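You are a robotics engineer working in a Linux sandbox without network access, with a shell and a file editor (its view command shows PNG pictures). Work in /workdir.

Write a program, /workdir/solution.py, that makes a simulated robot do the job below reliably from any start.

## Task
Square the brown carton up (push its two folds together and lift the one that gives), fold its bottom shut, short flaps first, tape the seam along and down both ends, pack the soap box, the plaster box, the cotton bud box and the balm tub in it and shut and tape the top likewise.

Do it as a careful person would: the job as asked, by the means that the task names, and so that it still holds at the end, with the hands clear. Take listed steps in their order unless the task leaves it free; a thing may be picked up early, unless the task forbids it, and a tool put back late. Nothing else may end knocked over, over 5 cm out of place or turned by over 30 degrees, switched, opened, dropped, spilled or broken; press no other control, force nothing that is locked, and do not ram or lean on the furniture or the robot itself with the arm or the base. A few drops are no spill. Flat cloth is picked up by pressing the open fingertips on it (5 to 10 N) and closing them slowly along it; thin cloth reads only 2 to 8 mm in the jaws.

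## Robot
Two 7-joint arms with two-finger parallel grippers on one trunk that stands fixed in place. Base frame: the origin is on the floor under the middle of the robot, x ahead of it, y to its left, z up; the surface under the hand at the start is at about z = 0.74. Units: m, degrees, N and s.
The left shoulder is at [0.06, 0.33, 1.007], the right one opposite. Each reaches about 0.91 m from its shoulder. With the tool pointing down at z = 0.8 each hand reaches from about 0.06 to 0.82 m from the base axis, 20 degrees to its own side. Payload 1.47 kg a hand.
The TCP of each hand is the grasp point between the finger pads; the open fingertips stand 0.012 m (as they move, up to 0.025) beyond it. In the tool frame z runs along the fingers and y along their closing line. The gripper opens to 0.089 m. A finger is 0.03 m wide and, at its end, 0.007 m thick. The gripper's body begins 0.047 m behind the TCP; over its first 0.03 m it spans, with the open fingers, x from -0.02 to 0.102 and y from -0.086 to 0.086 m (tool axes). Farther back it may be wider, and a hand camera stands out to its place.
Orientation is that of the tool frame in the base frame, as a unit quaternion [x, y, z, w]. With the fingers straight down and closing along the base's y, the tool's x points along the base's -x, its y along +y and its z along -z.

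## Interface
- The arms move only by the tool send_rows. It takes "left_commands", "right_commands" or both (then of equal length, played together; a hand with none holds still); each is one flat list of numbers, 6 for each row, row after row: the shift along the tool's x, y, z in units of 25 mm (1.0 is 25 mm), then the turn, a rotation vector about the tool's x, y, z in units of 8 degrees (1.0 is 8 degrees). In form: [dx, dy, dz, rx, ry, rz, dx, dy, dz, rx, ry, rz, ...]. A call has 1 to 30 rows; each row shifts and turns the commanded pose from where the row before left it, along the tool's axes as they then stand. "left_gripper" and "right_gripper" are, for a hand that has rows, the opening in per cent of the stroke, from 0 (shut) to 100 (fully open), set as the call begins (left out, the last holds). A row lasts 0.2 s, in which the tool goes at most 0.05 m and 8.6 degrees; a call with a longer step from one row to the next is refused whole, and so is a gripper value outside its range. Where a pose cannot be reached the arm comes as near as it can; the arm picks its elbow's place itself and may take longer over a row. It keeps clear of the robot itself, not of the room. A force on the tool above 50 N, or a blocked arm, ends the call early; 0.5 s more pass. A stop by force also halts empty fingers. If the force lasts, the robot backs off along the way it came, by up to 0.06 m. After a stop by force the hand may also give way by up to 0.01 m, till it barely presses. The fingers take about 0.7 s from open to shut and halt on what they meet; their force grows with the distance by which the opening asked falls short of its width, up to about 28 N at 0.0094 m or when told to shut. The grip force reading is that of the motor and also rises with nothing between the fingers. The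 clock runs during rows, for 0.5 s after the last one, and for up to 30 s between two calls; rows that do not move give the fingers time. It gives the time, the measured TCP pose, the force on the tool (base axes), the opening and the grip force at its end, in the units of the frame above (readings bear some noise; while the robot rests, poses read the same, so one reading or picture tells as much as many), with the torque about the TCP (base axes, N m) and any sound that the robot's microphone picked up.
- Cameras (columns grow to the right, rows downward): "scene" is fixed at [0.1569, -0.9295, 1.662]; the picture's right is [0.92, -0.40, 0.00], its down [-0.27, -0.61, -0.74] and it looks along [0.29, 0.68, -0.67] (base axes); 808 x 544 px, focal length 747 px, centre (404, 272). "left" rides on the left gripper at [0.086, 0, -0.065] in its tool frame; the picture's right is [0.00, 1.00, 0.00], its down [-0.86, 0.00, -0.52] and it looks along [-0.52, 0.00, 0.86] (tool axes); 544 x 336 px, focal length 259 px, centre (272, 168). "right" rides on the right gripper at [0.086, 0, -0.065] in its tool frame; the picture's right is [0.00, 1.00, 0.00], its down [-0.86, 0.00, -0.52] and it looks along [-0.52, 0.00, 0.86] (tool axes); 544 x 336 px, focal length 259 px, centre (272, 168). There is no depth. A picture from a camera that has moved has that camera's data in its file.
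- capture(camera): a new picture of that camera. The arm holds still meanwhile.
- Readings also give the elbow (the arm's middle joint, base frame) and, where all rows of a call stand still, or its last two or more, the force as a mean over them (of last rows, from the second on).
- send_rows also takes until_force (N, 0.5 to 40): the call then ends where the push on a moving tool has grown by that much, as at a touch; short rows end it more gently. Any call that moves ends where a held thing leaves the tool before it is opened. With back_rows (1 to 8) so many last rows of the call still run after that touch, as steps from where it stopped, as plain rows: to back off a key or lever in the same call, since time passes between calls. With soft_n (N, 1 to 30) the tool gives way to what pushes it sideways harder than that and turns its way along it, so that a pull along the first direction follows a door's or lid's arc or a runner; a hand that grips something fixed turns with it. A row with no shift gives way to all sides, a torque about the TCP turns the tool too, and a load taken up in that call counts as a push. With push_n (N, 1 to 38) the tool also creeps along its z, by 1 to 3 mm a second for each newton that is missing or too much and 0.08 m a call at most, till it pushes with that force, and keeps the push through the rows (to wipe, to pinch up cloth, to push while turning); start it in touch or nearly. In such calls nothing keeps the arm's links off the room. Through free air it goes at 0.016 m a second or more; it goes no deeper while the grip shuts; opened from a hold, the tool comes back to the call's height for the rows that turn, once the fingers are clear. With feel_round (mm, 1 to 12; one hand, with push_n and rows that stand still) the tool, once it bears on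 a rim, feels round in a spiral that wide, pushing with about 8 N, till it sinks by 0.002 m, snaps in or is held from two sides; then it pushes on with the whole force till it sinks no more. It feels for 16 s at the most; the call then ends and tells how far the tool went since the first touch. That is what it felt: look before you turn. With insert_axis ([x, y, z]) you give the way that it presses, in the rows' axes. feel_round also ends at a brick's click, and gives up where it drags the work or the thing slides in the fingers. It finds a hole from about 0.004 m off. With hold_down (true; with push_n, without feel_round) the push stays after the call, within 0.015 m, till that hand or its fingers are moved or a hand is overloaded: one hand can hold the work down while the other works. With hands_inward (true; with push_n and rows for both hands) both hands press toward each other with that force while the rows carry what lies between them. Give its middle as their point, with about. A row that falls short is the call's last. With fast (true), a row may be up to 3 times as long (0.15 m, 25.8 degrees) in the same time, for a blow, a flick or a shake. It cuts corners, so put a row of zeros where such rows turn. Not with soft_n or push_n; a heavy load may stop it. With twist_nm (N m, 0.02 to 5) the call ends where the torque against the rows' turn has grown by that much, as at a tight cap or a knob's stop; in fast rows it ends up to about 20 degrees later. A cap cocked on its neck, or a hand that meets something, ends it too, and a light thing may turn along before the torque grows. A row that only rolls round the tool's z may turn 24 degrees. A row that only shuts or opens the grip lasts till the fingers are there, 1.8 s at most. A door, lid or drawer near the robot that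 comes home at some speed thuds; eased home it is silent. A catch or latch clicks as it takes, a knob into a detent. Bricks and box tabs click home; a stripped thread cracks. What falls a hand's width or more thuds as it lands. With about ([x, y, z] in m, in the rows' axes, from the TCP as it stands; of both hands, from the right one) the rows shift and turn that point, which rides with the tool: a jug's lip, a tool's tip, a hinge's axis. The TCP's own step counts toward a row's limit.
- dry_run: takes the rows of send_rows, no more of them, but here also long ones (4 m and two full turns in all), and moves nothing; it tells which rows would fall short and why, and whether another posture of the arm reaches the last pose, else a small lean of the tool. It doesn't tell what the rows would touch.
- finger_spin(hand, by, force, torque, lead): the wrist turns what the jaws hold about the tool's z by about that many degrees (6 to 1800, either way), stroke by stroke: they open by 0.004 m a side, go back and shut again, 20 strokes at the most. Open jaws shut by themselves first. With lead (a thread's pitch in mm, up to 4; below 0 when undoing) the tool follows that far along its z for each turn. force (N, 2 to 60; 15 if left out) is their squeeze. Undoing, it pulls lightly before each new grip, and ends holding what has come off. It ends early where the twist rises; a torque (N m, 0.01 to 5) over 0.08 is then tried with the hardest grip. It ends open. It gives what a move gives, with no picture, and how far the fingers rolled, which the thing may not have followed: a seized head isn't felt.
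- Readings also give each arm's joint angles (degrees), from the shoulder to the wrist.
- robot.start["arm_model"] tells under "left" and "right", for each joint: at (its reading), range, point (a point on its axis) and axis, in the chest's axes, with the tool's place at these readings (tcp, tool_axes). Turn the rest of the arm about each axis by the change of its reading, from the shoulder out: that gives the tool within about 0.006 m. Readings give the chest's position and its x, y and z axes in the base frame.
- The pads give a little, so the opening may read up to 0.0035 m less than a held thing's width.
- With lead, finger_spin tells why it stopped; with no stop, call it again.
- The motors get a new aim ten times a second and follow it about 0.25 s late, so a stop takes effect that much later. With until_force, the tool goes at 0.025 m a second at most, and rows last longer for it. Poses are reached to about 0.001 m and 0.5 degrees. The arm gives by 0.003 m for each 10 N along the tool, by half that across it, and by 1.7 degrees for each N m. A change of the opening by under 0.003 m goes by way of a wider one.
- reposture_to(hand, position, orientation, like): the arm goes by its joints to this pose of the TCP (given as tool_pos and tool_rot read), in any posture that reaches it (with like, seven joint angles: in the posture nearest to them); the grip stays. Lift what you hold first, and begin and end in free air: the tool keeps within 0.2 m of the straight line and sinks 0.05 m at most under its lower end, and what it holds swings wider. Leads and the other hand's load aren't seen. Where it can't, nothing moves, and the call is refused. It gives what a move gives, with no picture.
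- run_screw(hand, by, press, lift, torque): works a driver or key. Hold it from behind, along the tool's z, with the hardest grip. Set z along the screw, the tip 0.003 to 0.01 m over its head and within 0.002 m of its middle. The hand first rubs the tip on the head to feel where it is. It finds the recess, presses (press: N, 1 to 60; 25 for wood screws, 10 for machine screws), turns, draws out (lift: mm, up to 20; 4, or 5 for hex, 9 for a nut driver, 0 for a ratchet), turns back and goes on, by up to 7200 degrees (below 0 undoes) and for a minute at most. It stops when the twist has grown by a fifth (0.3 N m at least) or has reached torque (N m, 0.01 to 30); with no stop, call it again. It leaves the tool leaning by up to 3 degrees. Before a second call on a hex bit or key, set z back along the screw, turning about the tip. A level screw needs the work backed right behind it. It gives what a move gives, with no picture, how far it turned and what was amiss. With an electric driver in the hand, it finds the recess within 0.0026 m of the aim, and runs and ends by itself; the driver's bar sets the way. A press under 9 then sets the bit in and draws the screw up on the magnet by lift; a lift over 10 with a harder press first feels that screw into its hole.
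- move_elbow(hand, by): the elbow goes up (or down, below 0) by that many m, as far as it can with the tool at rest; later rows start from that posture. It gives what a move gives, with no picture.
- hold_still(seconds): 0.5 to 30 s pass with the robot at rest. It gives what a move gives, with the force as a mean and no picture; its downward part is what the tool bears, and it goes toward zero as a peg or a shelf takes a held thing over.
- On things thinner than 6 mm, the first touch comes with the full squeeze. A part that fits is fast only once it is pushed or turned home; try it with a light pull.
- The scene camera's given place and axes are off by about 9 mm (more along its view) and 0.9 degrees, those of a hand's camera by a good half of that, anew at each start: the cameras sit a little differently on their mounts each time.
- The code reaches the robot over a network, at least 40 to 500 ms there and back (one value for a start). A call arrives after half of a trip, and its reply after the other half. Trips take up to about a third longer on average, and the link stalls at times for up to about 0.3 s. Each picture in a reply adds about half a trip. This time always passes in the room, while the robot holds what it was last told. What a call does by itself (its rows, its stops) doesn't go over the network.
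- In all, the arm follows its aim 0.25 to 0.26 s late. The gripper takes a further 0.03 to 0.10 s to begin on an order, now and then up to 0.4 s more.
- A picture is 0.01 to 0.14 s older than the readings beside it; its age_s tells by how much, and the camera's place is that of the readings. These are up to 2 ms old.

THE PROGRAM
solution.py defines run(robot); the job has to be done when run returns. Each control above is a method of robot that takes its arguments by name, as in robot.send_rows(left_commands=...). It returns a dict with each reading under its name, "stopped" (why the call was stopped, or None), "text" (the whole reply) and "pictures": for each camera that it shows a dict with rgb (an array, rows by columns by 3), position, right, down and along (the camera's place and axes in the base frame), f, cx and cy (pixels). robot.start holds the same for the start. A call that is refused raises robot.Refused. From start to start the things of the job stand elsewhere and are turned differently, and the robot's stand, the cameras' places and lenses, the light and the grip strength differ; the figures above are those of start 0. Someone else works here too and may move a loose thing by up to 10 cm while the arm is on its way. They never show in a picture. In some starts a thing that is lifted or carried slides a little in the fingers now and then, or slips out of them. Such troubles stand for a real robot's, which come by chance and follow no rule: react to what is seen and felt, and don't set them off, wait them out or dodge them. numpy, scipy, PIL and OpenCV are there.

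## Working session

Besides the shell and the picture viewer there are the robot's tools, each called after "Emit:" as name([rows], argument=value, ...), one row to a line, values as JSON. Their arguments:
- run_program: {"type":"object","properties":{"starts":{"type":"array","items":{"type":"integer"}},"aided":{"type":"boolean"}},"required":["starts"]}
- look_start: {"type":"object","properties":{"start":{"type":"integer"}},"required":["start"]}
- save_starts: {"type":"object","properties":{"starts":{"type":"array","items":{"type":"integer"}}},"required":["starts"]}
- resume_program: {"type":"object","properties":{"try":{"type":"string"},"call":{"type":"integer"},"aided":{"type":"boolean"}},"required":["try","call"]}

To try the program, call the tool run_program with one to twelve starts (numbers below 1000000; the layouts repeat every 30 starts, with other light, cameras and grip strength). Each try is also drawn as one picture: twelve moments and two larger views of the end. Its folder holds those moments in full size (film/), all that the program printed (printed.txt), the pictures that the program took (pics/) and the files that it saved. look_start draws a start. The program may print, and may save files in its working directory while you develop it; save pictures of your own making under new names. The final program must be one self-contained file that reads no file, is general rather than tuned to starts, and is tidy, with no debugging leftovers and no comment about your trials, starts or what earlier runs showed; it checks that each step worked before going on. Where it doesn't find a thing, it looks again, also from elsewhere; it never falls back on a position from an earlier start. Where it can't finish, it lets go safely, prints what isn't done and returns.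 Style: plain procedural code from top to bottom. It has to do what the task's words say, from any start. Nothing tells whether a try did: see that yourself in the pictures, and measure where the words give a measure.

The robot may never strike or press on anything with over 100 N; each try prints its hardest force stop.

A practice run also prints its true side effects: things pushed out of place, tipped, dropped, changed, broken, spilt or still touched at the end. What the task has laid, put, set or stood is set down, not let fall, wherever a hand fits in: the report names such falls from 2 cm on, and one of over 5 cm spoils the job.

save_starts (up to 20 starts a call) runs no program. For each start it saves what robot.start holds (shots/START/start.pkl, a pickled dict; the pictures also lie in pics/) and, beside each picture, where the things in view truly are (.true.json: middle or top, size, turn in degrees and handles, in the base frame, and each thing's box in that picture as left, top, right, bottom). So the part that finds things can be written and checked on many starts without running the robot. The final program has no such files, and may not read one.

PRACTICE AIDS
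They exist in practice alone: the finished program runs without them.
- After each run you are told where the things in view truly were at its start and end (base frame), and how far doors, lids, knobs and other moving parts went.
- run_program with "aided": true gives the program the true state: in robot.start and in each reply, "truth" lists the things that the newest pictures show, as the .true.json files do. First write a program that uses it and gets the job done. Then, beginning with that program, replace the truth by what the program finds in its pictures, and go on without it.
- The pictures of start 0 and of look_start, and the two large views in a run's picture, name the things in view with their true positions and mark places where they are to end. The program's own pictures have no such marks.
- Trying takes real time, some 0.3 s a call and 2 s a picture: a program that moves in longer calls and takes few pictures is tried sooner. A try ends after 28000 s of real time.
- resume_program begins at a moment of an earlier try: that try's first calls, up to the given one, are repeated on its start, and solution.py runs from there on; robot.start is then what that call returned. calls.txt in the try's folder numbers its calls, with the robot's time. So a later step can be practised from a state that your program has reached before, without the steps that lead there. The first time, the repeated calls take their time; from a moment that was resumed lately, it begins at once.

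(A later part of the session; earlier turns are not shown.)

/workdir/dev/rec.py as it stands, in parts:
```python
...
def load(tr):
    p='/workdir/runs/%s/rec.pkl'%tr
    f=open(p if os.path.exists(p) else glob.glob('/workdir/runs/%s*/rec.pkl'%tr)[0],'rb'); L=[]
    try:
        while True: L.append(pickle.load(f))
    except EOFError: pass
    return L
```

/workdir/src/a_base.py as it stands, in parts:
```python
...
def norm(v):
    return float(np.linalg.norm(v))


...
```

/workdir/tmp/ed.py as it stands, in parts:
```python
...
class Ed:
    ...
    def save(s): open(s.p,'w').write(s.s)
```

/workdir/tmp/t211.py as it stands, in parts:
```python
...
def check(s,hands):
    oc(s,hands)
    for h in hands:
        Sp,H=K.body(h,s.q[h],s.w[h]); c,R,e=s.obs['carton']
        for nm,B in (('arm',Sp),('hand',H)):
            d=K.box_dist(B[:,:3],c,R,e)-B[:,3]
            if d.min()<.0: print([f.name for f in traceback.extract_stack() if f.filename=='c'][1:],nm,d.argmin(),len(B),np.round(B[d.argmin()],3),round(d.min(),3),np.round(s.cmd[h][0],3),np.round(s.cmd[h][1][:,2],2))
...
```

```bash
cd /workdir && sed -n 176,492p src/c_steps.py
```

```text
def fold_short_flaps():
    """Fold both short flaps in together, far enough and for long enough that they stay down."""
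    def pressing(box, angle, off=0.0, lift=0.0):
        poses = {}
        for hand, side in SIDES.items():
            inward = -side * box["u"]
            along, out = sin(angle) * inward + cos(angle) * Z, sin(angle) * Z - cos(angle) * inward
            point = box["mid"] - 0.1115 * inward + Z * (0.047 + lift) + 0.055 * along + (0.0015 + off) * out
            edge = -0.015 * np.clip((105 - angle) / 15, -1, 1)
            poses[hand] = place(point, tool_axes(sin(15) * inward - cos(15) * Z, -inward), [edge, 0, TIP])
        return poses

    def hovering(box):
        return pressing(box, 0, 0.03, 0.07)

    box = approach_work(hovering, CAMERA_OUT, {"left": 0, "right": 0})
    deepest = 138 if box["stance"] == "upright" else 142
    touch(pressing(box, 0, 0.025))
    go(pressing(box, 0), step=0.008)
    sweep(lambda angle: pressing(box, angle), np.r_[span(0, 130, 6), span(130, deepest, 3)])
    wait(30)
    sweep(lambda angle: pressing(box, angle), span(deepest, 60, 6))
    go(pressing(box, 45, lift=0.07), step=0.02)
    S["box"] = {**box, **folded(box, 86, 86, 0, 0)}
    box = approach_carton(hovering)
    if not all(far_flap_down(view, box) for view in S["views"]):
        raise Trouble("a short flap does not stay down")


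def from_near(box):
    """The left hand's axes for holding the seam, leaning back out of the tape gun's way."""
    back = sin(28) * box["u"] - cos(28) * box["v"]
    return tool_axes(-sin(55) * back - cos(55) * Z, -back)


def on_seam(box, s, lift):
    """The left hand with one open fingertip on each long flap."""
    return place(box["mid"] + s * box["u"] + Z * (HALF_H + lift), from_near(box), [-0.015, 0, tip_length(0.06)])


def fold_long_flaps():
    """Fold both long flaps shut and leave the left hand holding them."""
    def pressing(box, angle, off=0.0, lift=0.0):
        u, poses = box["u"], {}
        for hand, side in SIDES.items():
            inward = side * box["v"]
            along, out = sin(angle) * inward + cos(angle) * Z, sin(angle) * Z - cos(angle) * inward
            hinge = box["mid"] - 0.0765 * inward - u * (0.05 if side > 0 else 0.091) + Z * (0.051 + lift)
            point = hinge + ((0.062 if side > 0 else 0.059) + 0.003 * cos(angle)) * along + (off + np.interp(angle, [0, 32], [0.008, 0.0015])) * out
            # One corner of each fingertip keeps its place on the flap: sliding would drag the carton about.
            axes = from_near(box) if side > 0 else tool_axes(sin(28) * u - cos(28) * Z + sin(8) * box["v"], -u)
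            poses[hand] = place(point, axes, [-0.015 * side, 0.007 * np.sign(axes[:, 1] @ inward), TIP])
        return poses

    def hovering(box):
        return pressing(box, 0, 0.02, 0.07)

    rise()
    swing("right", shifted(hovering(S["box"])["right"], Z * 0.03 - Y * 0.05), CAMERA_OUT)
    swing("left", shifted(hovering(S["box"])["left"], Z * 0.04 + Y * 0.12), FROM_NEAR)
    box = approach_work(hovering, widths={"left": 0, "right": 0}, others=[folded(S["box"], 86, 86, long, long) for long in (0, 50, 90)])
    u, v = box["u"], box["v"]
    touch(pressing(box, 0, 0.02))
    go(pressing(box, 0), step=0.008)
    if not sweep(lambda angle: pressing(box, angle), span(0, 94, 5), until_force=25):
        S["jammed"] = True
        raise Trouble("the long flaps jam on the short ones")
    for width in (0.02, 0.04, 0.06):
        point = box["mid"] - 0.059 * u - 0.019 * v + Z * 0.056
        go({"left": place(point, from_near(box), [-0.015, width / 2 + 0.0035, tip_length(width)])}, rows=2, widths={"left": width})
    go({"left": on_seam(box, -0.031, -0.010)}, rows=3)
    S["way out"]["left"] = [on_seam(box, -0.031, 0.06)]
    shift("right", Z * 0.02, step=0.005)
    shift("right", Z * 0.09 - u * 0.09)
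    S["box"] = {**box, **folded(box, 90, 90, 90, 90)}
    see_carton(["right"])
    check_hold()


def check_hold():
    """The left hand has to press on the flaps with both fingertips, one on each side of the seam."""
    (position, axes), force = measured("left"), reading("left", "contact_force")
    tips = axes @ [-0.015, 0, tip_length(0.06)]
    moment, aside = reading("left", "moment") - np.cross(tips, force), (position + tips - S["box"]["mid"]) @ S["box"]["v"]
    if force[2] < 6 or abs(np.cross(Z, moment) @ axes[:, 1]) > 0.025 * force[2] or abs(aside) > 0.012:
        raise Trouble("the long flaps are not held shut")


# ---------------------------------------------------------------- the tape gun

def about_nose(gun, angle, lean, lift=0.0, at=GUN_GRIP):
    """The right hand at the handle of a gun that lay on either face and is tipped up about its nose."""
    face = np.sign(gun[1][2, 2])
    axes, mirror = gun[1] * [1, face, face], [1, face, 1]
    point = gun[0] + axes @ (GUN_NOSE * mirror + turn(Y, angle) @ ((at - GUN_NOSE) * mirror)) + Z * lift
    return {"right": place(point, axes @ turn(Y, -lean) @ np.diag([face, -face, -1]), [0, 0, 0.0245])}


def level(gun):
    """The pose of a gun that lies on a face, without the tilt that a fit leaves."""
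    return np.array([gun[0][0], gun[0][1], TABLE + GUN_HALF]), tool_axes(Z * gun[1][2, 2], gun[1][:, 0])


def lift_gun(gun):
    """Pinch the handle lightly, tip the gun up till it hangs from the fingers, then grip it hard."""
    for _ in range(3):
        go(about_nose(gun, 0, 0, 0.2), widths={"right": 0.056})
        touch(about_nose(gun, 0, 0, 0.07))
        guess, gun = gun, gun_in([photo("right")], [gun])
        if gun is None:
            raise Trouble("the tape gun is no longer where it was")
        gun = level(gun)
        if norm(gun[0] - guess[0]) < 0.015:
            break
    if not S["astray"]:
        S["home"] = gun
    touch(about_nose(gun, 0, 0, 0.04))
    touch(about_nose(gun, 0, 0), 6)
    go(about_nose(gun, 0, 0), rows=5, widths={"right": 0.0187})
    if not 0.0195 < reading("right", "width") < 0.026:
        grip("right", 0.056)
        raise Trouble("the fingers did not get the gun's handle")
    S["astray"], S["holding"]["right"], S["held"] = "tape gun", (0.012, None), held([0, 0, 0.028, 90 + 7 * gun[1][2, 2], 0, 0])
    sweep(lambda angle: about_nose(gun, angle, 0.52 * angle), span(0, 65, 2.5))
    grip("right", 0)
    go(about_nose(gun, 65, 0.52 * 65, 0.04), step=0.01)
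    wait(0.5)
    S["closed"] = reading("right", "width")
    check_seat()


def pinched():
    """The point of the gun that lies between the fingertips."""
    return S["held"][1].T @ ([0, 0, 0.0245] - S["held"][0])


def check_seat():
    seen, slid = see_held_gun(), GUN_GRIP[0] - pinched()[0]
    if not seen or slid > 0.018:
        S["way out"]["right"] = [shifted(pose, Z * max(slid, 0)) for pose in S["way out"]["right"]]
        raise Trouble("the tape gun does not hang in the fingers as it should")


def take_gun():
    for ahead, aside in ((0, 0), (0.08, 0.08), (-0.08, -0.08)):
        view = look_down("right", min(S["home"][0][0] + ahead, 0.7), S["home"][0][1] + aside, 0.42)
        gun = gun_in([view], gun_guesses(view, [np.eye(3)]))
        if gun:
            return lift_gun(level(gun))
    raise Trouble("the tape gun is not to be seen")


def return_gun():
    """Stand the gun on its nose where it lay, and lay it down with a light grip."""
    def laying(angle, lift=0.0):
        lean = np.degrees(np.arctan2(S["held"][1][2, 0], S["held"][1][0, 0])) - 60
        # The nose slides ahead by about a centimetre as the gun goes down.
        gun = shifted(S["home"], -0.011 * S["home"][1][:, 0])
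        return about_nose(gun, angle, lean * angle / 60, lift, pinched())

    go(laying(60, 0.06), step=0.02, spin=5)
    see_held_gun()
    go(laying(60, 0.025), step=0.02, spin=3)
    go(laying(60, -0.006), step=0.005, until_force=3)
    sweep(laying, span(60, 3, 2.5), {"right": 0.0187})
    go(laying(0, -0.004), step=0.003, until_force=4)
    release("right", 0.056)
    shift("right", Z * 0.07, step=0.02)
    gun = gun_in([photo("right")], [S["home"]])
    rise(["right"])
    if gun is None or not at_home(gun):
        raise Trouble("the tape gun is not back in its place")
    S["astray"] = None


def at_home(gun):
    return norm(gun[0] - S["home"][0]) < 0.025 and norm(rotvec(gun[1] @ S["home"][1].T)) < np.radians(12)


def gun_at(box, s, height, lean, aside=0.0):
    """The right hand's pose for the roller's middle at s along the seam and a height over the shut flaps."""
    ahead = -box["u"]
    axes = tool_axes(box["v"], -cos(lean) * ahead - sin(lean) * Z)
    point = box["mid"] + s * ahead + Z * (HALF_H + height) + aside * box["v"]
    return {"right": place(point, axes @ S["held"][1].T, S["held"][0] + S["held"][1] @ ROLLER)}


def roller_state(box, lean):
    """Where the roller is, and the force on it: as a vector, and as an angle from the first wall's normal."""
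    position, axes = measured("right")
    origin, gun = axes @ S["held"][0], axes @ S["held"][1]
    arm, weight = origin + gun @ ROLLER, -Z * GUN_WEIGHT
    moment = reading("right", "moment") - np.cross(origin + gun @ GUN_MASS_AT, weight)
    force = unit(arm) * ((reading("right", "contact_force") - weight) @ unit(arm)) + np.cross(moment, arm) / (arm @ arm)
    force -= box["v"] * (force @ box["v"])
    if norm(force) > 18:
        raise Trouble("the roller is caught")
    at = position + arm - box["mid"]
    return {"s": -at @ box["u"], "height": at[2] - HALF_H, "aside": at @ box["v"], "force": force, "lean": lean,
            "angle": (np.degrees(np.arctan2(force[2], force @ box["u"])) + 90) % 360 - 90}


def roll(box, state, by, angle, push, lean=None):
    """Move the roller on, pressing it with push on a face whose normal has that angle."""
    lean = state["lean"] if lean is None else lean
    ahead = -box["u"]

    def give(force, lean):
        along = cos(lean) * ahead + sin(lean) * Z
        return 0.0026 * force - 0.0021 * along * (along @ force)

    if reading("right", "width") > S["closed"] + 0.0012:
        # The load pries the fingers open: more of it would only turn the gun in them.
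        push = min(push, max(norm(state["force"]), 4.5))
    roller = S["held"][0] + S["held"][1] @ ROLLER
    point = S["right"][0] + S["right"][1] @ roller + by - 0.5 * state["aside"] * box["v"]
    point += give(state["force"], state["lean"]) - give(push * (sin(angle) * Z - cos(angle) * ahead), lean)
    pose = place(point, turn(np.cross(Z, ahead), state["lean"] - lean) @ S["right"][1], roller)
    rows = int(max(norm(pose[0] - S["right"][0]) / 0.006, abs(lean - state["lean"]) / 2.5)) + 1
    play({"right": between(S["right"], pose, rows) + [pose] * 3})
    return roller_state(box, lean)


def bring_gun(box):
    """Carry the gun to the carton's left end: low and behind the carton, or over it where there is no room."""
    aside, low = min(0.16, S["back"][0] - 0.045 - box["mid"][0]), TABLE + 0.05 - box["mid"][2] - HALF_H
    if aside > 0.135:
        way = [(0.17, low, 50, aside), (-0.10, low, 45, aside), (-0.175, low, 62, aside - 0.02), (-0.175, -0.06, 76, 0.06)]
    else:
        way = [(0.22, 0.03, 45, 0.09), (0.03, 0.03, 42, 0.08), (-0.16, 0.03, 50, 0.08), (-0.16, -0.02, 72, 0.03)]
    for station in way + [(-0.15, -0.06, 86, 0)]:
        advance("right", gun_at(box, *station)["right"], step=0.03, spin=5)
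    check_seat()
    advance("right", gun_at(box, -0.15, -0.06, 86)["right"], rows=3)


def tape_seam():
    """Roll tape up the left wall, along the seam and down the right wall, and cut it."""
    box, stay = S["box"], np.zeros(3)
    u, v = box["u"], box["v"]
    check_hold()
    state = roll(box, roller_state(box, 86), -u * 0.025, 0, 1)
    for push in (2.5, 3, 3.5, 4, 4.5, 5, 5.5):
        state = roll(box, state, stay, 0, push)
    while state["height"] < -0.014 or state["angle"] < 20 and state["height"] < 0.015:
        if state["height"] < -0.04:
            S["heard"].clear()
        state = roll(box, state, Z * np.clip(-0.004 - state["height"], 0.005, 0.0125), 0, 5.5)
    S["way out"]["right"].append(gun_at(box, -0.145, 0.01, 86)["right"])
    for _ in range(16):
        if state["angle"] < 76:
            a = np.clip(state["angle"], 0, 90)
            b = min(a + 30, 90)
            state = roll(box, state, ROLLER_R * ((cos(b) - cos(a)) * u + (sin(b) - sin(a)) * Z), b, 5.5)
    for _ in range(2):
        state = roll(box, state, -u * 0.012, 90, 7)
    if state["s"] < -0.1 or state["force"] @ u > 4:
        raise Trouble("the roller did not get over the edge")
    shift("left", Z * 0.03, step=0.004)
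    shift("left", -v * 0.12, step=0.02)
    S["way out"]["left"] = [S["left"]]
    state = roller_state(box, 86)
    while state["s"] < 0.085:
        S["way out"]["right"] = [gun_at(box, 0.20, 0.04, 45)["right"], shifted(S["right"], Z * 0.05)]
        state = roll(box, state, -u * 0.02, 90, 6.5, np.interp(state["s"] + 0.02, [-0.085, 0.085], [86, 25]))
        if state["height"] < -0.005:
            raise Trouble("the roller is off the seam")
    go({"left": shifted(on_seam(box, 0.06, 0.02), -v * 0.12)}, step=0.02)
    go({"left": on_seam(box, 0.06, 0.02)}, step=0.02)
    go({"left": on_seam(box, 0.06, -0.010)}, step=0.005)
    S["way out"] = {"left": [on_seam(box, 0.06, 0.03)], "right": [gun_at(box, 0.20, 0.0, 45)["right"], gun_at(box, 0.15, 0.03, 25)["right"]]}
    state = roller_state(box, state["lean"])
    while state["force"][2] > 2.5 and state["s"] < 0.14:
        state = roll(box, state, -u * 0.004, 90, 5.5, 25)
    state = roll(box, state, -u * 0.003 - Z * 0.012, 180, 0, 8)
    S["way out"]["right"] = [gun_at(box, 0.20, -0.03, 55)["right"], gun_at(box, 0.16, -0.03, 20)["right"]]
    for _ in range(5):
        if -state["force"] @ u < 4.7:
            state = roll(box, state, -Z * max(0.014 + state["height"], 0), 180, 5.5)
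    for depth in (0.016, 0.026, 0.037):
        state = roll(box, state, -Z * max(depth + state["height"], 0), 180, 5.5)
    # A second strip closes any gap in the first, wherever it parts itself.
    S["rolled"] = "snap" not in S["heard"] or upper_end(box) in S["strips"]
    S["strips"].append(upper_end(box))
    state = roll(box, state, -Z * (0.052 + state["height"]), 180, 5.5)
    S["heard"].clear()
    for lean in (25, 40, 45, 50, 55):
        if "snap" not in S["heard"]:
            state = roll(box, state, stay, 180, 4.5, lean)
    roll(box, state, stay, 180, 0)
    shift("right", -u * 0.03, step=0.005)
    go(gun_at(box, 0.20, -0.03, 55), step=0.015, spin=4)
    shift("left", Z * 0.03, step=0.005)
    S["way out"] = {hand: [] for hand in HANDS}
    upright = tool_axes(-Z, S["left"][1][:, 0])
    go({"left": (S["left"][0] + Z * 0.05, upright)}, step=0.02, spin=6)
    go({"left": (box["mid"] * [1, 1, 0] + u * 0.14 + Z * 1.02, upright)}, step=0.03)


def shut_and_tape():
    """Fold the long flaps shut, tape them, put the gun back and look the tape over."""
    if S.pop("jammed", False) and max(S["box"][upper_end(S["box"])][2:]) < 25:
        fold_short_flaps()
    if not S["rolled"]:
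        fold_long_flaps()
        take_gun()
        bring_gun(S["box"])
        tape_seam()
        return_gun()
    box = approach_carton(over_ends, CAMERA_UP)
    rolled, S["rolled"] = S["rolled"], False
    if not rolled or not all(taped(view, box) for view in S["views"]):
        raise Trouble("the tape does not run in one piece from end wall to end wall")


# ---------------------------------------------------------------- the goods
```

```bash
cd /workdir && cat > dev/ends.py <<'P'
# ends.py run_prefix: last two pictures of each try
import sys,glob
from PIL import Image, ImageDraw
D=sorted(glob.glob('/workdir/runs/%s_*'%sys.argv[1])); 
if len(sys.argv)>2: D=D[int(sys.argv[2]):int(sys.argv[3])]
w,h=400,247; c=4
F=[]
for d in D:
    p=sorted(glob.glob(d+'/pics/*.png'),key=lambda f:int(f.split('/')[-1].split('_')[0]))
    F+=[(d,f) for f in p[-4:]]
M=Image.new('RGB',(c*w,-(-len(F)//c)*h))
for i,(d,f) in enumerate(F):
    im=Image.open(f).convert('RGB').resize((w,h),Image.LANCZOS); ImageDraw.Draw(im).text((2,2),d.split('_')[-1]+' '+f.split('/')[-1],fill=(0,0,255)); M.paste(im,(i%c*w,i//c*h))
M.save('/workdir/tmp/m.png')
P
python dev/ends.py 076 0 6
```

```text
(no output)
```

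View /workdir/tmp/m.png

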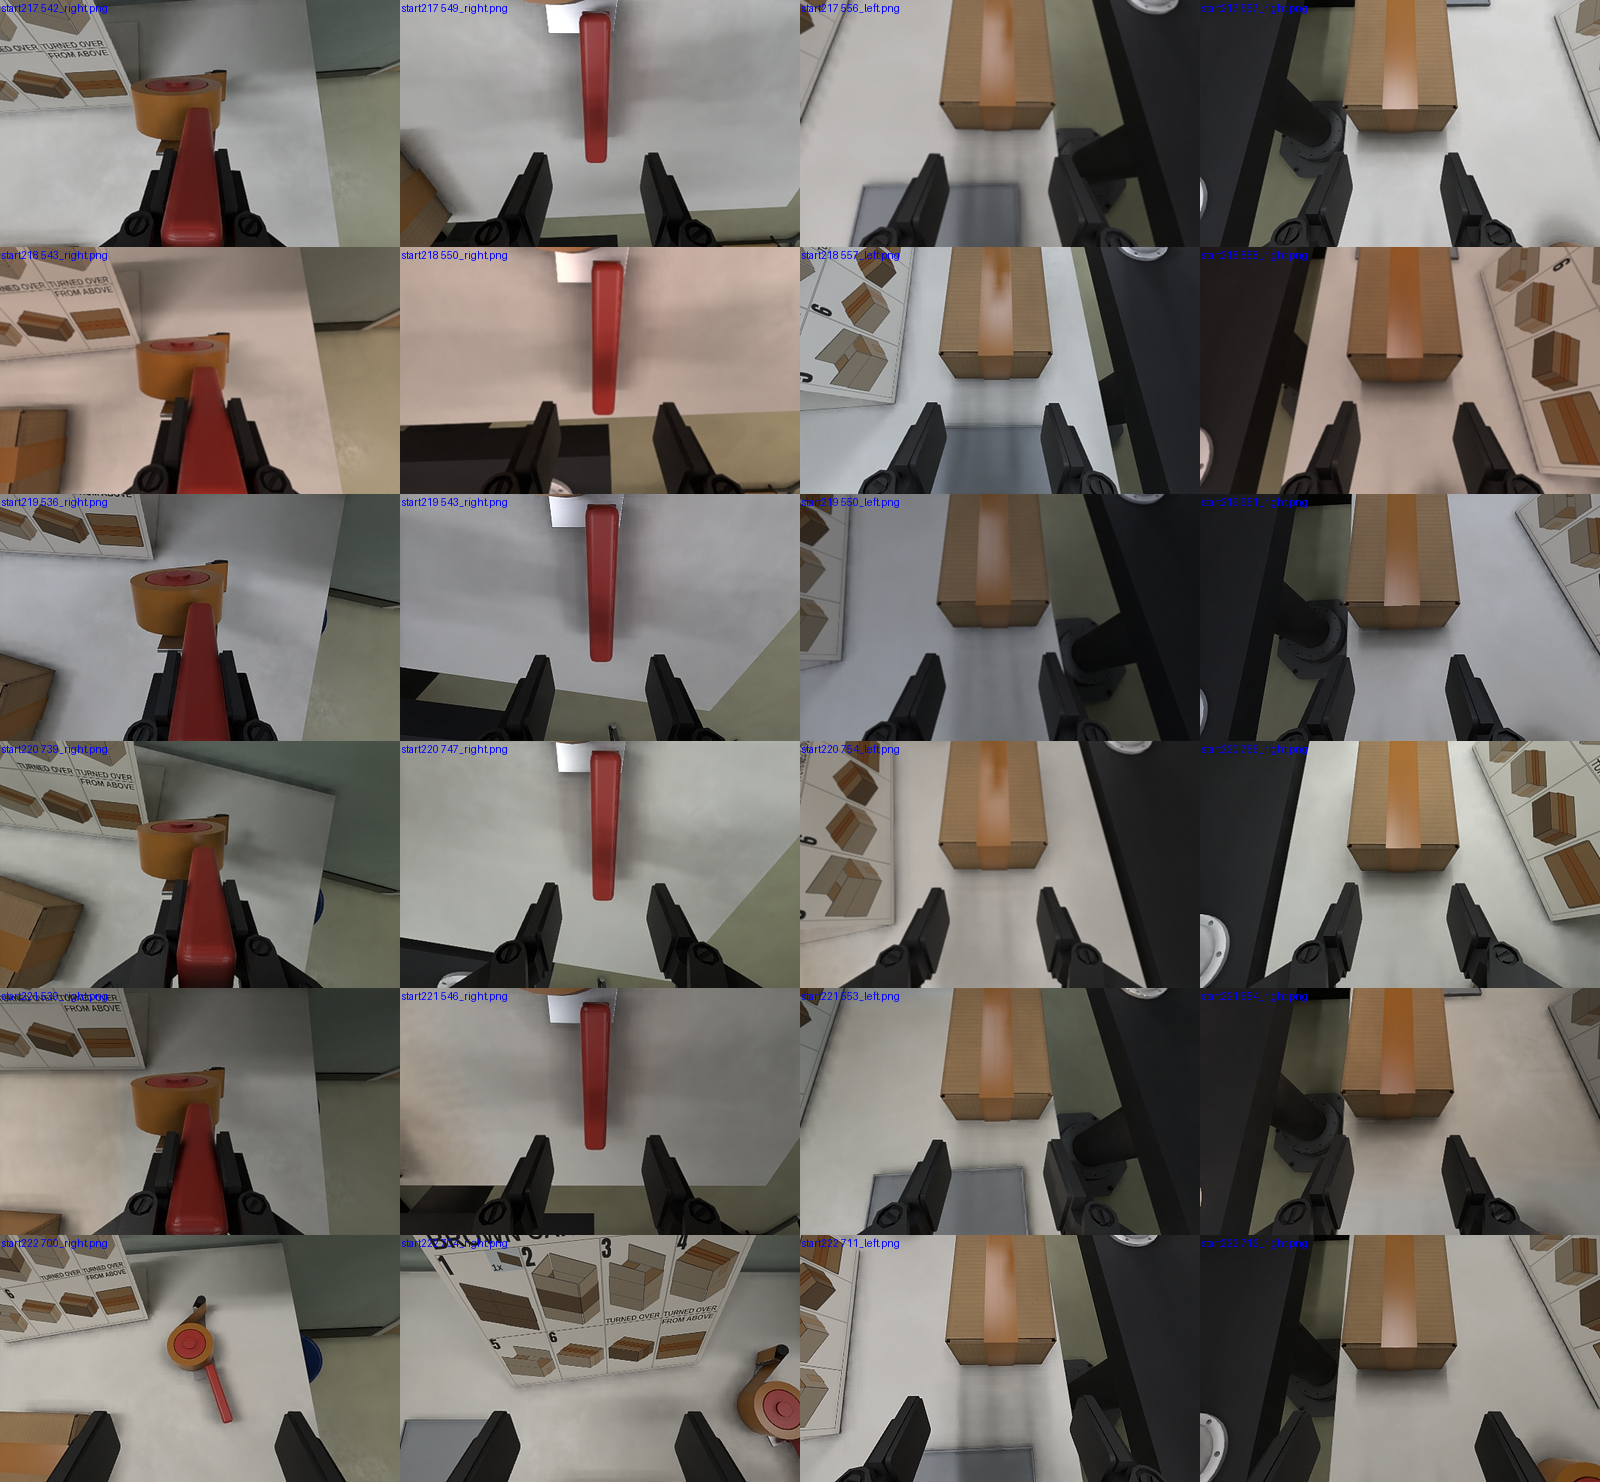

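```bash
cd /workdir && cat > dev/check.py <<'P'
# check.py run_prefix a b: per try: bottom tape (2 views), packed (2 views), top tape (2 views), found by the camera poses
import sys,glob,json
import numpy as np
from PIL import Image, ImageDraw
import cv2
D=sorted(glob.glob('/workdir/runs/%s_*'%sys.argv[1]))[int(sys.argv[2]):int(sys.argv[3])]
w,h=272,224; c=6
F=[]
def orange(f):
    a=np.float32(Image.open(f).convert('RGB')); return a
for d in D:
    p=sorted(glob.glob(d+'/pics/*.png'),key=lambda f:int(f.split('/')[-1].split('_')[0]))
    n=[int(f.split('/')[-1].split('_')[0]) for f in p]
    pairs=[(i,i+1) for i in range(len(p)-1) if 'left' in p[i] and 'right' in p[i+1] and n[i+1]==n[i]+1]
    J=[json.load(open(f[:-4]+'.json')) for f in p]
    last=pairs[-1]
    al=lambda i:np.array(J[i]['along'] if 'along' in J[i] else J[i]['looks_along'])
    pos=lambda i:np.array(J[i]['position'])
    # first pair after the first picture with the gun in hand
    gunpics=[i for i in range(len(p)) if 'right' in p[i] and (lambda a:((a[230:,240:300,0]>1.6*a[230:,240:300,1])&(a[230:,240:300,0]>50)).mean()>0.5)(orange(p[i]))]
    first=gunpics[0]
    groups=[g for g,hh in zip(gunpics,gunpics[1:]+[10**6]) if hh-g>25]
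    bottom=[q for q in pairs if q[0]>groups[0] and np.linalg.norm(al(q[0])-al(last[0]))<0.15 and abs(pos(q[0])[2]-pos(last[0])[2])<0.01][0]
    start2=[g for g in gunpics if g>groups[0]][0]
    def green(i):
        a=orange(p[i])[:230,150:400]; return ((a[...,1]>1.35*a[...,0])&(a[...,1]>1.15*a[...,2])&(a[...,1]>25)).sum()
    cand=[q for q in pairs if bottom[0]<q[0]<start2 and green(q[0])+green(q[1])>150]
    packed=cand[int(sys.argv[4]) if len(sys.argv)>4 else -1]
    F+=[(d,p[i]) for i in bottom+packed+last]
M=Image.new('RGB',(c*w,-(-len(F)//c)*h))
for i,(d,f) in enumerate(F):
    im=Image.open(f).convert('RGB').crop((102,0,442,280)).resize((w,h),Image.LANCZOS); ImageDraw.Draw(im).text((2,2),d.split('_')[-1]+' '+f.split('/')[-1],fill=(0,255,255)); M.paste(im,(i%c*w,i//c*h))
M.save('/workdir/tmp/m.png')
P
cat runs/076_start217/pics/556_left.json | head -40 | tr -d '\n '; echo; python dev/check.py 076 6 12 -2
```

```text
{"position":[0.4429,0.1349,1.0804],"right":[-0.9999,0.0164,0.0006],"down":[0.0151,0.935,-0.3543],"along":[-0.0064,-0.3543,-0.9352],"f":259.4,"cx":272.0,"cy":168.0,"age_s":0.019}Traceback (most recent call last):
  File "/workdir/dev/check.py", line 28, in <module>
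    packed=cand[int(sys.argv[4]) if len(sys.argv)>4 else -1]
           ~~~~^^^^^^^^^^^^^^^^^^^^^^^^^^^^^^^^^^^^^^^^^^^^^
IndexError: list index out of range
```

View /workdir/tmp/m.png

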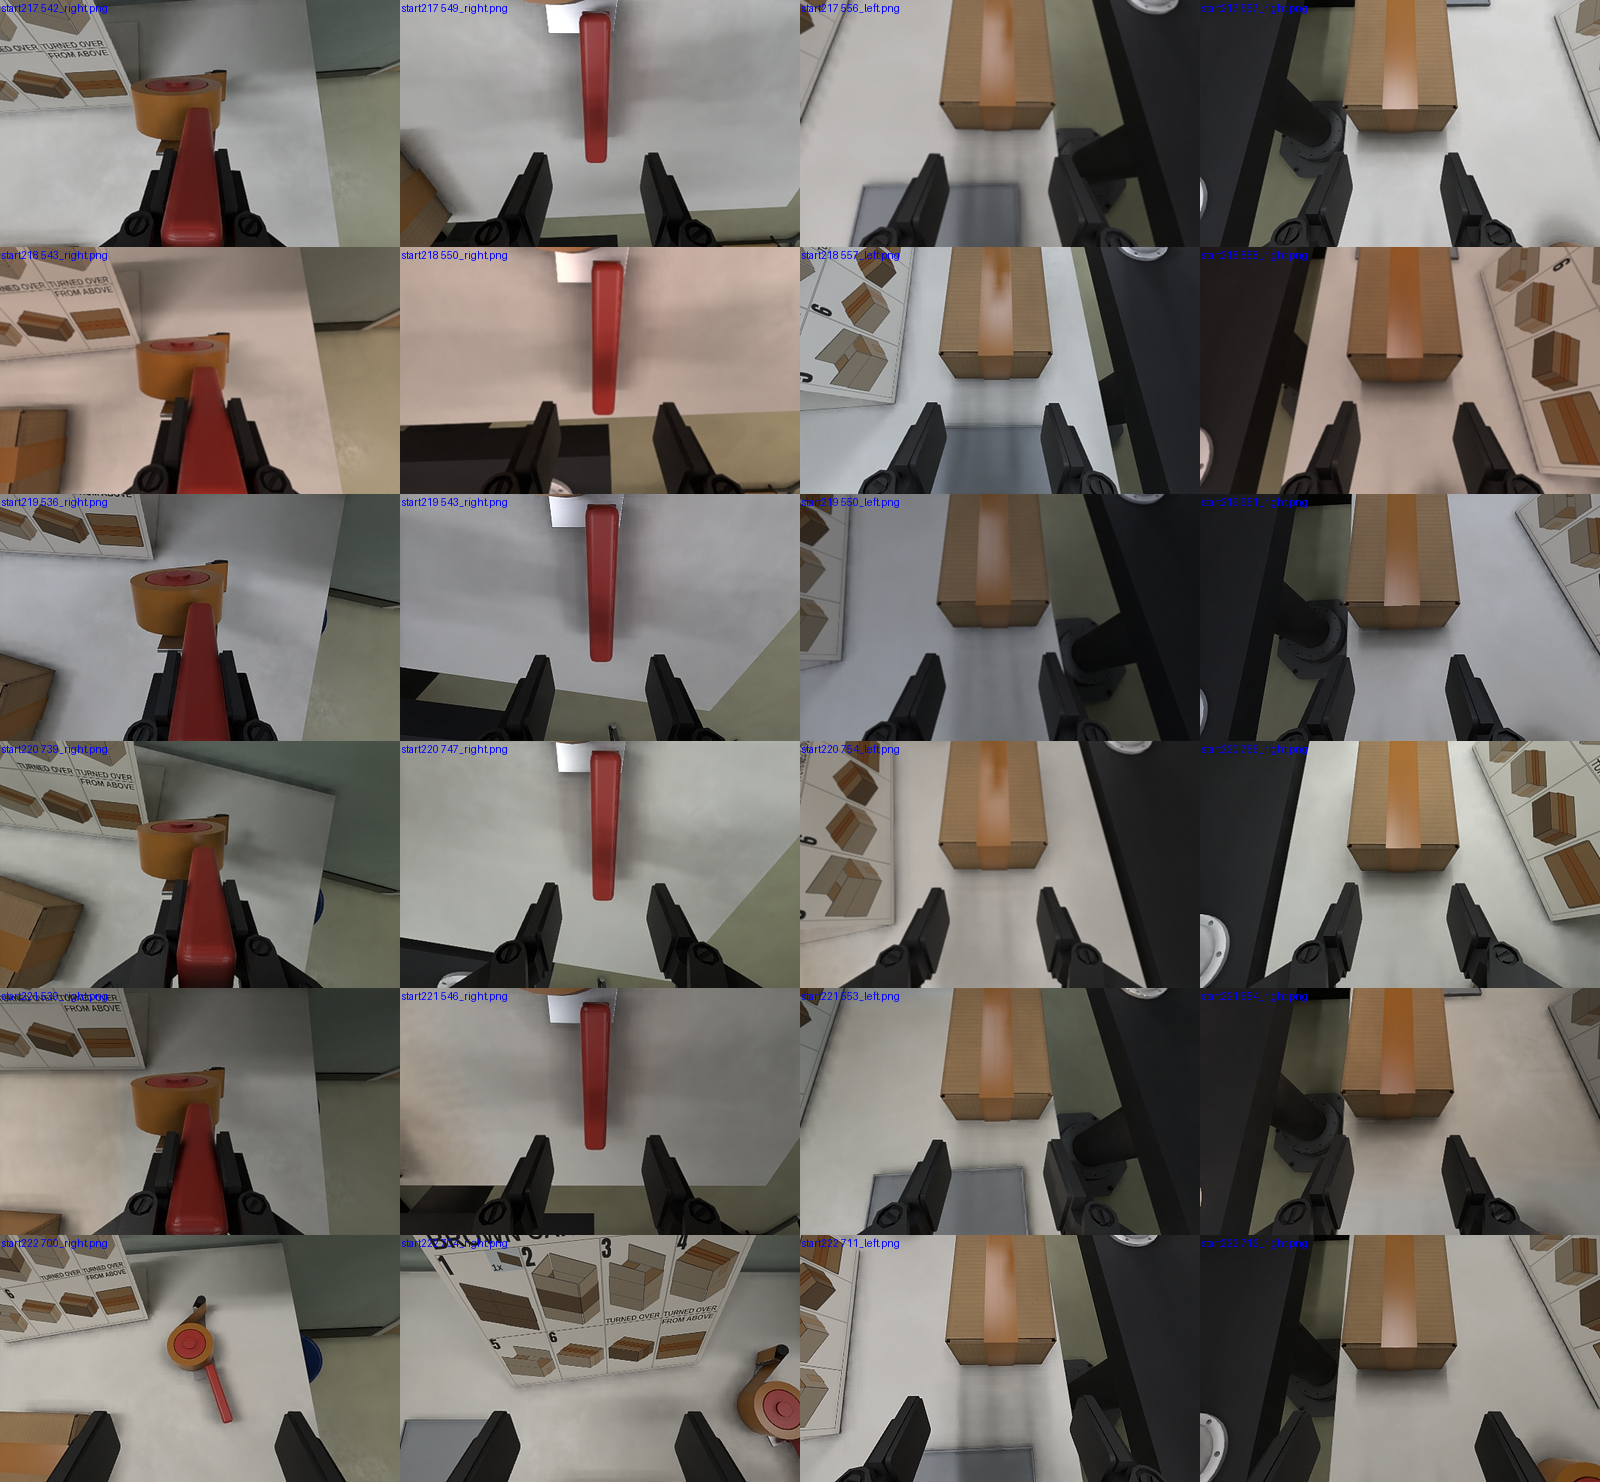

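```bash
cd /workdir && sed -n 493,640p src/c_steps.py
```

```text
def find_good(name):
    """Look for one of the goods to the left of the carton, from one place after another."""
    x, y = S["work"][0] + 0.08, S["box"]["mid"][1] + 0.37
    for ahead, aside, lean in ((0, 0, 18), (0.1, 0, 0), (-0.1, 0, 18), (0, -0.15, 10)):
        good = good_in([look_down("left", x + ahead, y + aside, 0.42, lean)], name)
        if good:
            return good
    S["astray"] = name
    raise Trouble("the %s is not to be seen" % name)


def between_fingers(name):
    """The point of the left hand, level with its fingertips, that is on the upright axis of a held good."""
    return np.array([0 if name == "balm tub" else -OFF_MIDDLE, 0, tip_length(GOODS[name][0])])


def over_good(name, good, lift):
    """The left hand across the width of one of the goods, with the camera away from the arm and without a half turn of the wrist."""
    along = X if name == "balm tub" else good[1][:, 1]
    along = along * np.sign(along @ (good[0] - shoulder("left") + 0.4 * S["left"][1][:, 0]))
    point = np.array([good[0][0], good[0][1], TRAY_TOP + 0.009 + lift])
    return {"left": place(point, tool_axes(-Z, along), between_fingers(name))}


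def handy(name, good):
    """Whether one of the goods lies flat to the left of the carton, with room for the hand."""
    flat = good[1][2, 2] > cos(12) and good[0][2] < TABLE + 0.036
    spare = room([over_good(name, good, lift)["left"] for lift in (0, 0.03, 0.06)], GOODS[name][0] + 0.022)
    return flat and good[0][1] > S["box"]["mid"][1] + HALF_L and spare > 0.004


def in_carton(good):
    at = good[0] - S["box"]["mid"]
    return abs(at @ S["box"]["u"]) < HALF_L and abs(at @ S["box"]["v"]) < HALF_W and at[2] < 0.02


def take_good(name):
    """Grip one of the goods and lift it."""
    width = GOODS[name][0]
    good = find_good(name)
    for _ in range(7):
        if not handy(name, good):
            S["astray"] = name
            raise Trouble("the %s does not lie ready to be gripped" % name)
        go(over_good(name, good, 0.12), widths={"left": width + 0.022})
        go(over_good(name, good, 0.07), step=0.03)
        guess, good = good, good_in([photo("left")], name)
        if good is None or norm((good[0] - guess[0])[:2]) > 0.015:
            good = good or find_good(name)
        elif go(over_good(name, good, 0.04), until_force=6) and go(over_good(name, good, 0), until_force=6):
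            break
        else:
            # A finger stands on a neighbour: slide it into the gap, and widen the gap to both sides.
            shift("left", -Z * 0.003, rows=3)
            closing = S["left"][1][:, 1]
            side = closing * np.sign(np.cross(Z, reading("left", "moment")) @ closing)
            shift("left", -0.024 * side, step=0.003)
            shift("left", 0.024 * side, step=0.003)
            shift("left", Z * 0.03, step=0.01)
    else:
        raise Trouble("the fingers find no room beside the " + name)
    grip("left", width - 0.008)
    if abs(reading("left", "width") - width) > 0.0045:
        grip("left", width + 0.022)
        raise Trouble("the fingers did not get the " + name)
    S["astray"], S["holding"]["left"] = name, (width - 0.006, S["left"])
    go(over_good(name, good, 0.08), step=0.02)


def inside(box, end, aside, lift, lean=0.0, pitch=6.0, along=0.05):
    """The left hand in one half of the carton, with its fingertips at a lift over the floor and its camera toward the other half."""
    u, v = end * box["u"], box["v"]
    point = box["mid"] * [1, 1, 0] + along * u + aside * v + Z * (CARTON_FLOOR + lift)
    return place(point, tool_axes(sin(pitch) * u + sin(lean) * v - cos(lean) * Z, -u), [0, 0, tip_length(0.05)])


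def free_quarters():
    """The quarters of the carton's floor that are still empty, each as an end and a side, the far side first."""
    return [quarter for quarter in product((-1, 1), (1, -1)) if quarter not in S["packed"].values()]


def put_in(name, end, side):
    """Carry one of the goods into a quarter of the carton and set it on the floor."""
    take_good(name)
    x, y = S["left"][0][:2]
    go({"left": (np.array([max(x - 0.04, min(x, S["work"][0])), y, 0.98]), S["left"][1])}, step=0.03)
    halfway = turn(Z, (heading(S["left"][1]) - 90 * end) / 2) @ X
    go({"left": (np.array([S["work"][0], S["box"]["mid"][1] + 0.2, 1.0]), tool_axes(-Z, halfway))}, step=0.03, spin=6)
    box = approach_work(lambda b: {"left": inside(b, end, 0, 0.215, 0, 0), "right": over_ends(b)["right"]})
    tips, holding = S["left"][0] + S["left"][1] @ between_fingers(name), S["holding"]["left"]
    good = good_in(S["views"][:1], name, tips[2] - 0.009, [np.eye(3)])
    if good and norm((good[0] - tips)[:2]) > 0.011:
        raise Trouble("the %s sits off its place in the fingers" % name)
    # The hand is nearly as wide as the carton: it leans, so that its knuckles pass the flaps' edges one after the other.
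    lean = 16 * side
    for aside, lift in ((0.028, 0.19), (0.029, 0.104), (0.016, 0.096), (0.016, 0.075)):
        advance("left", inside(box, end, aside * side, lift, lean), touch, force=7, spin=3)
    for along, aside, spare in ((0.05, 0.025, 0.008), (0.056, 0.025, 0.012), (0.056, 0.029, 0.015)):
        above, low, down = ({"left": inside(box, end, aside * side, lift, lean, along=along)} for lift in (0.062, 0.028, 0.01))
        go(above, step=0.006, spin=3)
        if go(low, until_force=7):
            go(down, step=0.004, until_force=3)
            release("left", GOODS[name][0] + spare)
            go(above, step=0.008)
            go({"left": inside(box, end, 0, 0.06)}, rows=8, widths={"left": 0})
            if reading("left", "width") < 0.01:
                S["packed"][name] = (end, side)
                return leave_carton(box, end)
            S["holding"]["left"] = holding
    raise Trouble("the %s does not come to lie on the carton's floor" % name)


def leave_carton(box, end):
    go({"left": inside(box, end, 0, 0.085)}, step=0.015)
    go({"left": inside(box, end, 0, 0.215)}, step=0.025)
    S["way out"]["left"] = []


def push_to_wall(name, end, good):
    """Push one of the goods to the carton's far wall with the shut fingers."""
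    box = S["box"]
    aside = ((good_shape(name, good)[0] - box["mid"]) @ box["v"]).min() - 0.021
    aside, lean = max(aside, -0.05), np.interp(aside, [-0.05, -0.03], [-26, -11])
    for lift in (0.1, 0.06):
        advance("left", inside(box, end, 0, lift), touch, force=7)
    go({"left": inside(box, end, aside, 0.05, lean)}, step=0.008, spin=3)
    if go({"left": inside(box, end, aside, 0.012, lean)}, until_force=7):
        go({"left": inside(box, end, 0.062 - GOODS[name][0], 0.012, 4)}, step=0.004, spin=3)
    leave_carton(box, end)


def pack(name):
    """Put one of the goods into the carton. One on the far side is then pushed to the wall, to leave room for the fingers."""
    if name not in S["packed"]:
        put_in(name, *free_quarters()[0])
    end, side = S["packed"][name]
    for pushes_left in (3, 2, 1, 0):
        box = approach_work(lambda b: {"left": inside(b, end, 0, 0.215), "right": over_ends(b)["right"]}, widths={"left": 0})
        good = good_in(S["views"][:1], name, CARTON_FLOOR)
        if good is None or not in_carton(good):
            S["astray"] = name
            raise Trouble("the %s is not seen in the carton" % name)
        S["astray"] = None
        if side < 0 or (good[0] - box["mid"]) @ box["v"] > 0.039 or not pushes_left:
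            return
        push_to_wall(name, end, good)
```

```bash
cd /workdir && python - <<'P'
import re
s=open('dev/check.py').read()
a=s.index("    start2="); b=s.index("    F+=[")
s=s[:a]+'''    inpair={i for q in pairs for i in q}
    lone=[i for i in range(len(p)) if 'left' in p[i] and i not in inpair][-1]
    packed=[q for q in pairs if q[0]>lone][int(sys.argv[4])]
'''+s[b:]
s=s.replace('''    bottom=[q for q in pairs if q[0]>groups[0] and''','''    bottom=[q for q in pairs if q[0]>first and''')
open('dev/check.py','w').write(s)
P
python dev/check.py 076 6 12 2 && cp tmp/m.png tmp/m2.png && python dev/check.py 076 0 6 2
```

```text
Traceback (most recent call last):
  File "/workdir/dev/check.py", line 26, in <module>
    packed=[q for q in pairs if q[0]>lone][int(sys.argv[4])]
           ~~~~~~~~~~~~~~~~~~~~~~~~~~~~~~~^^^^^^^^^^^^^^^^^^
IndexError: list index out of range
```

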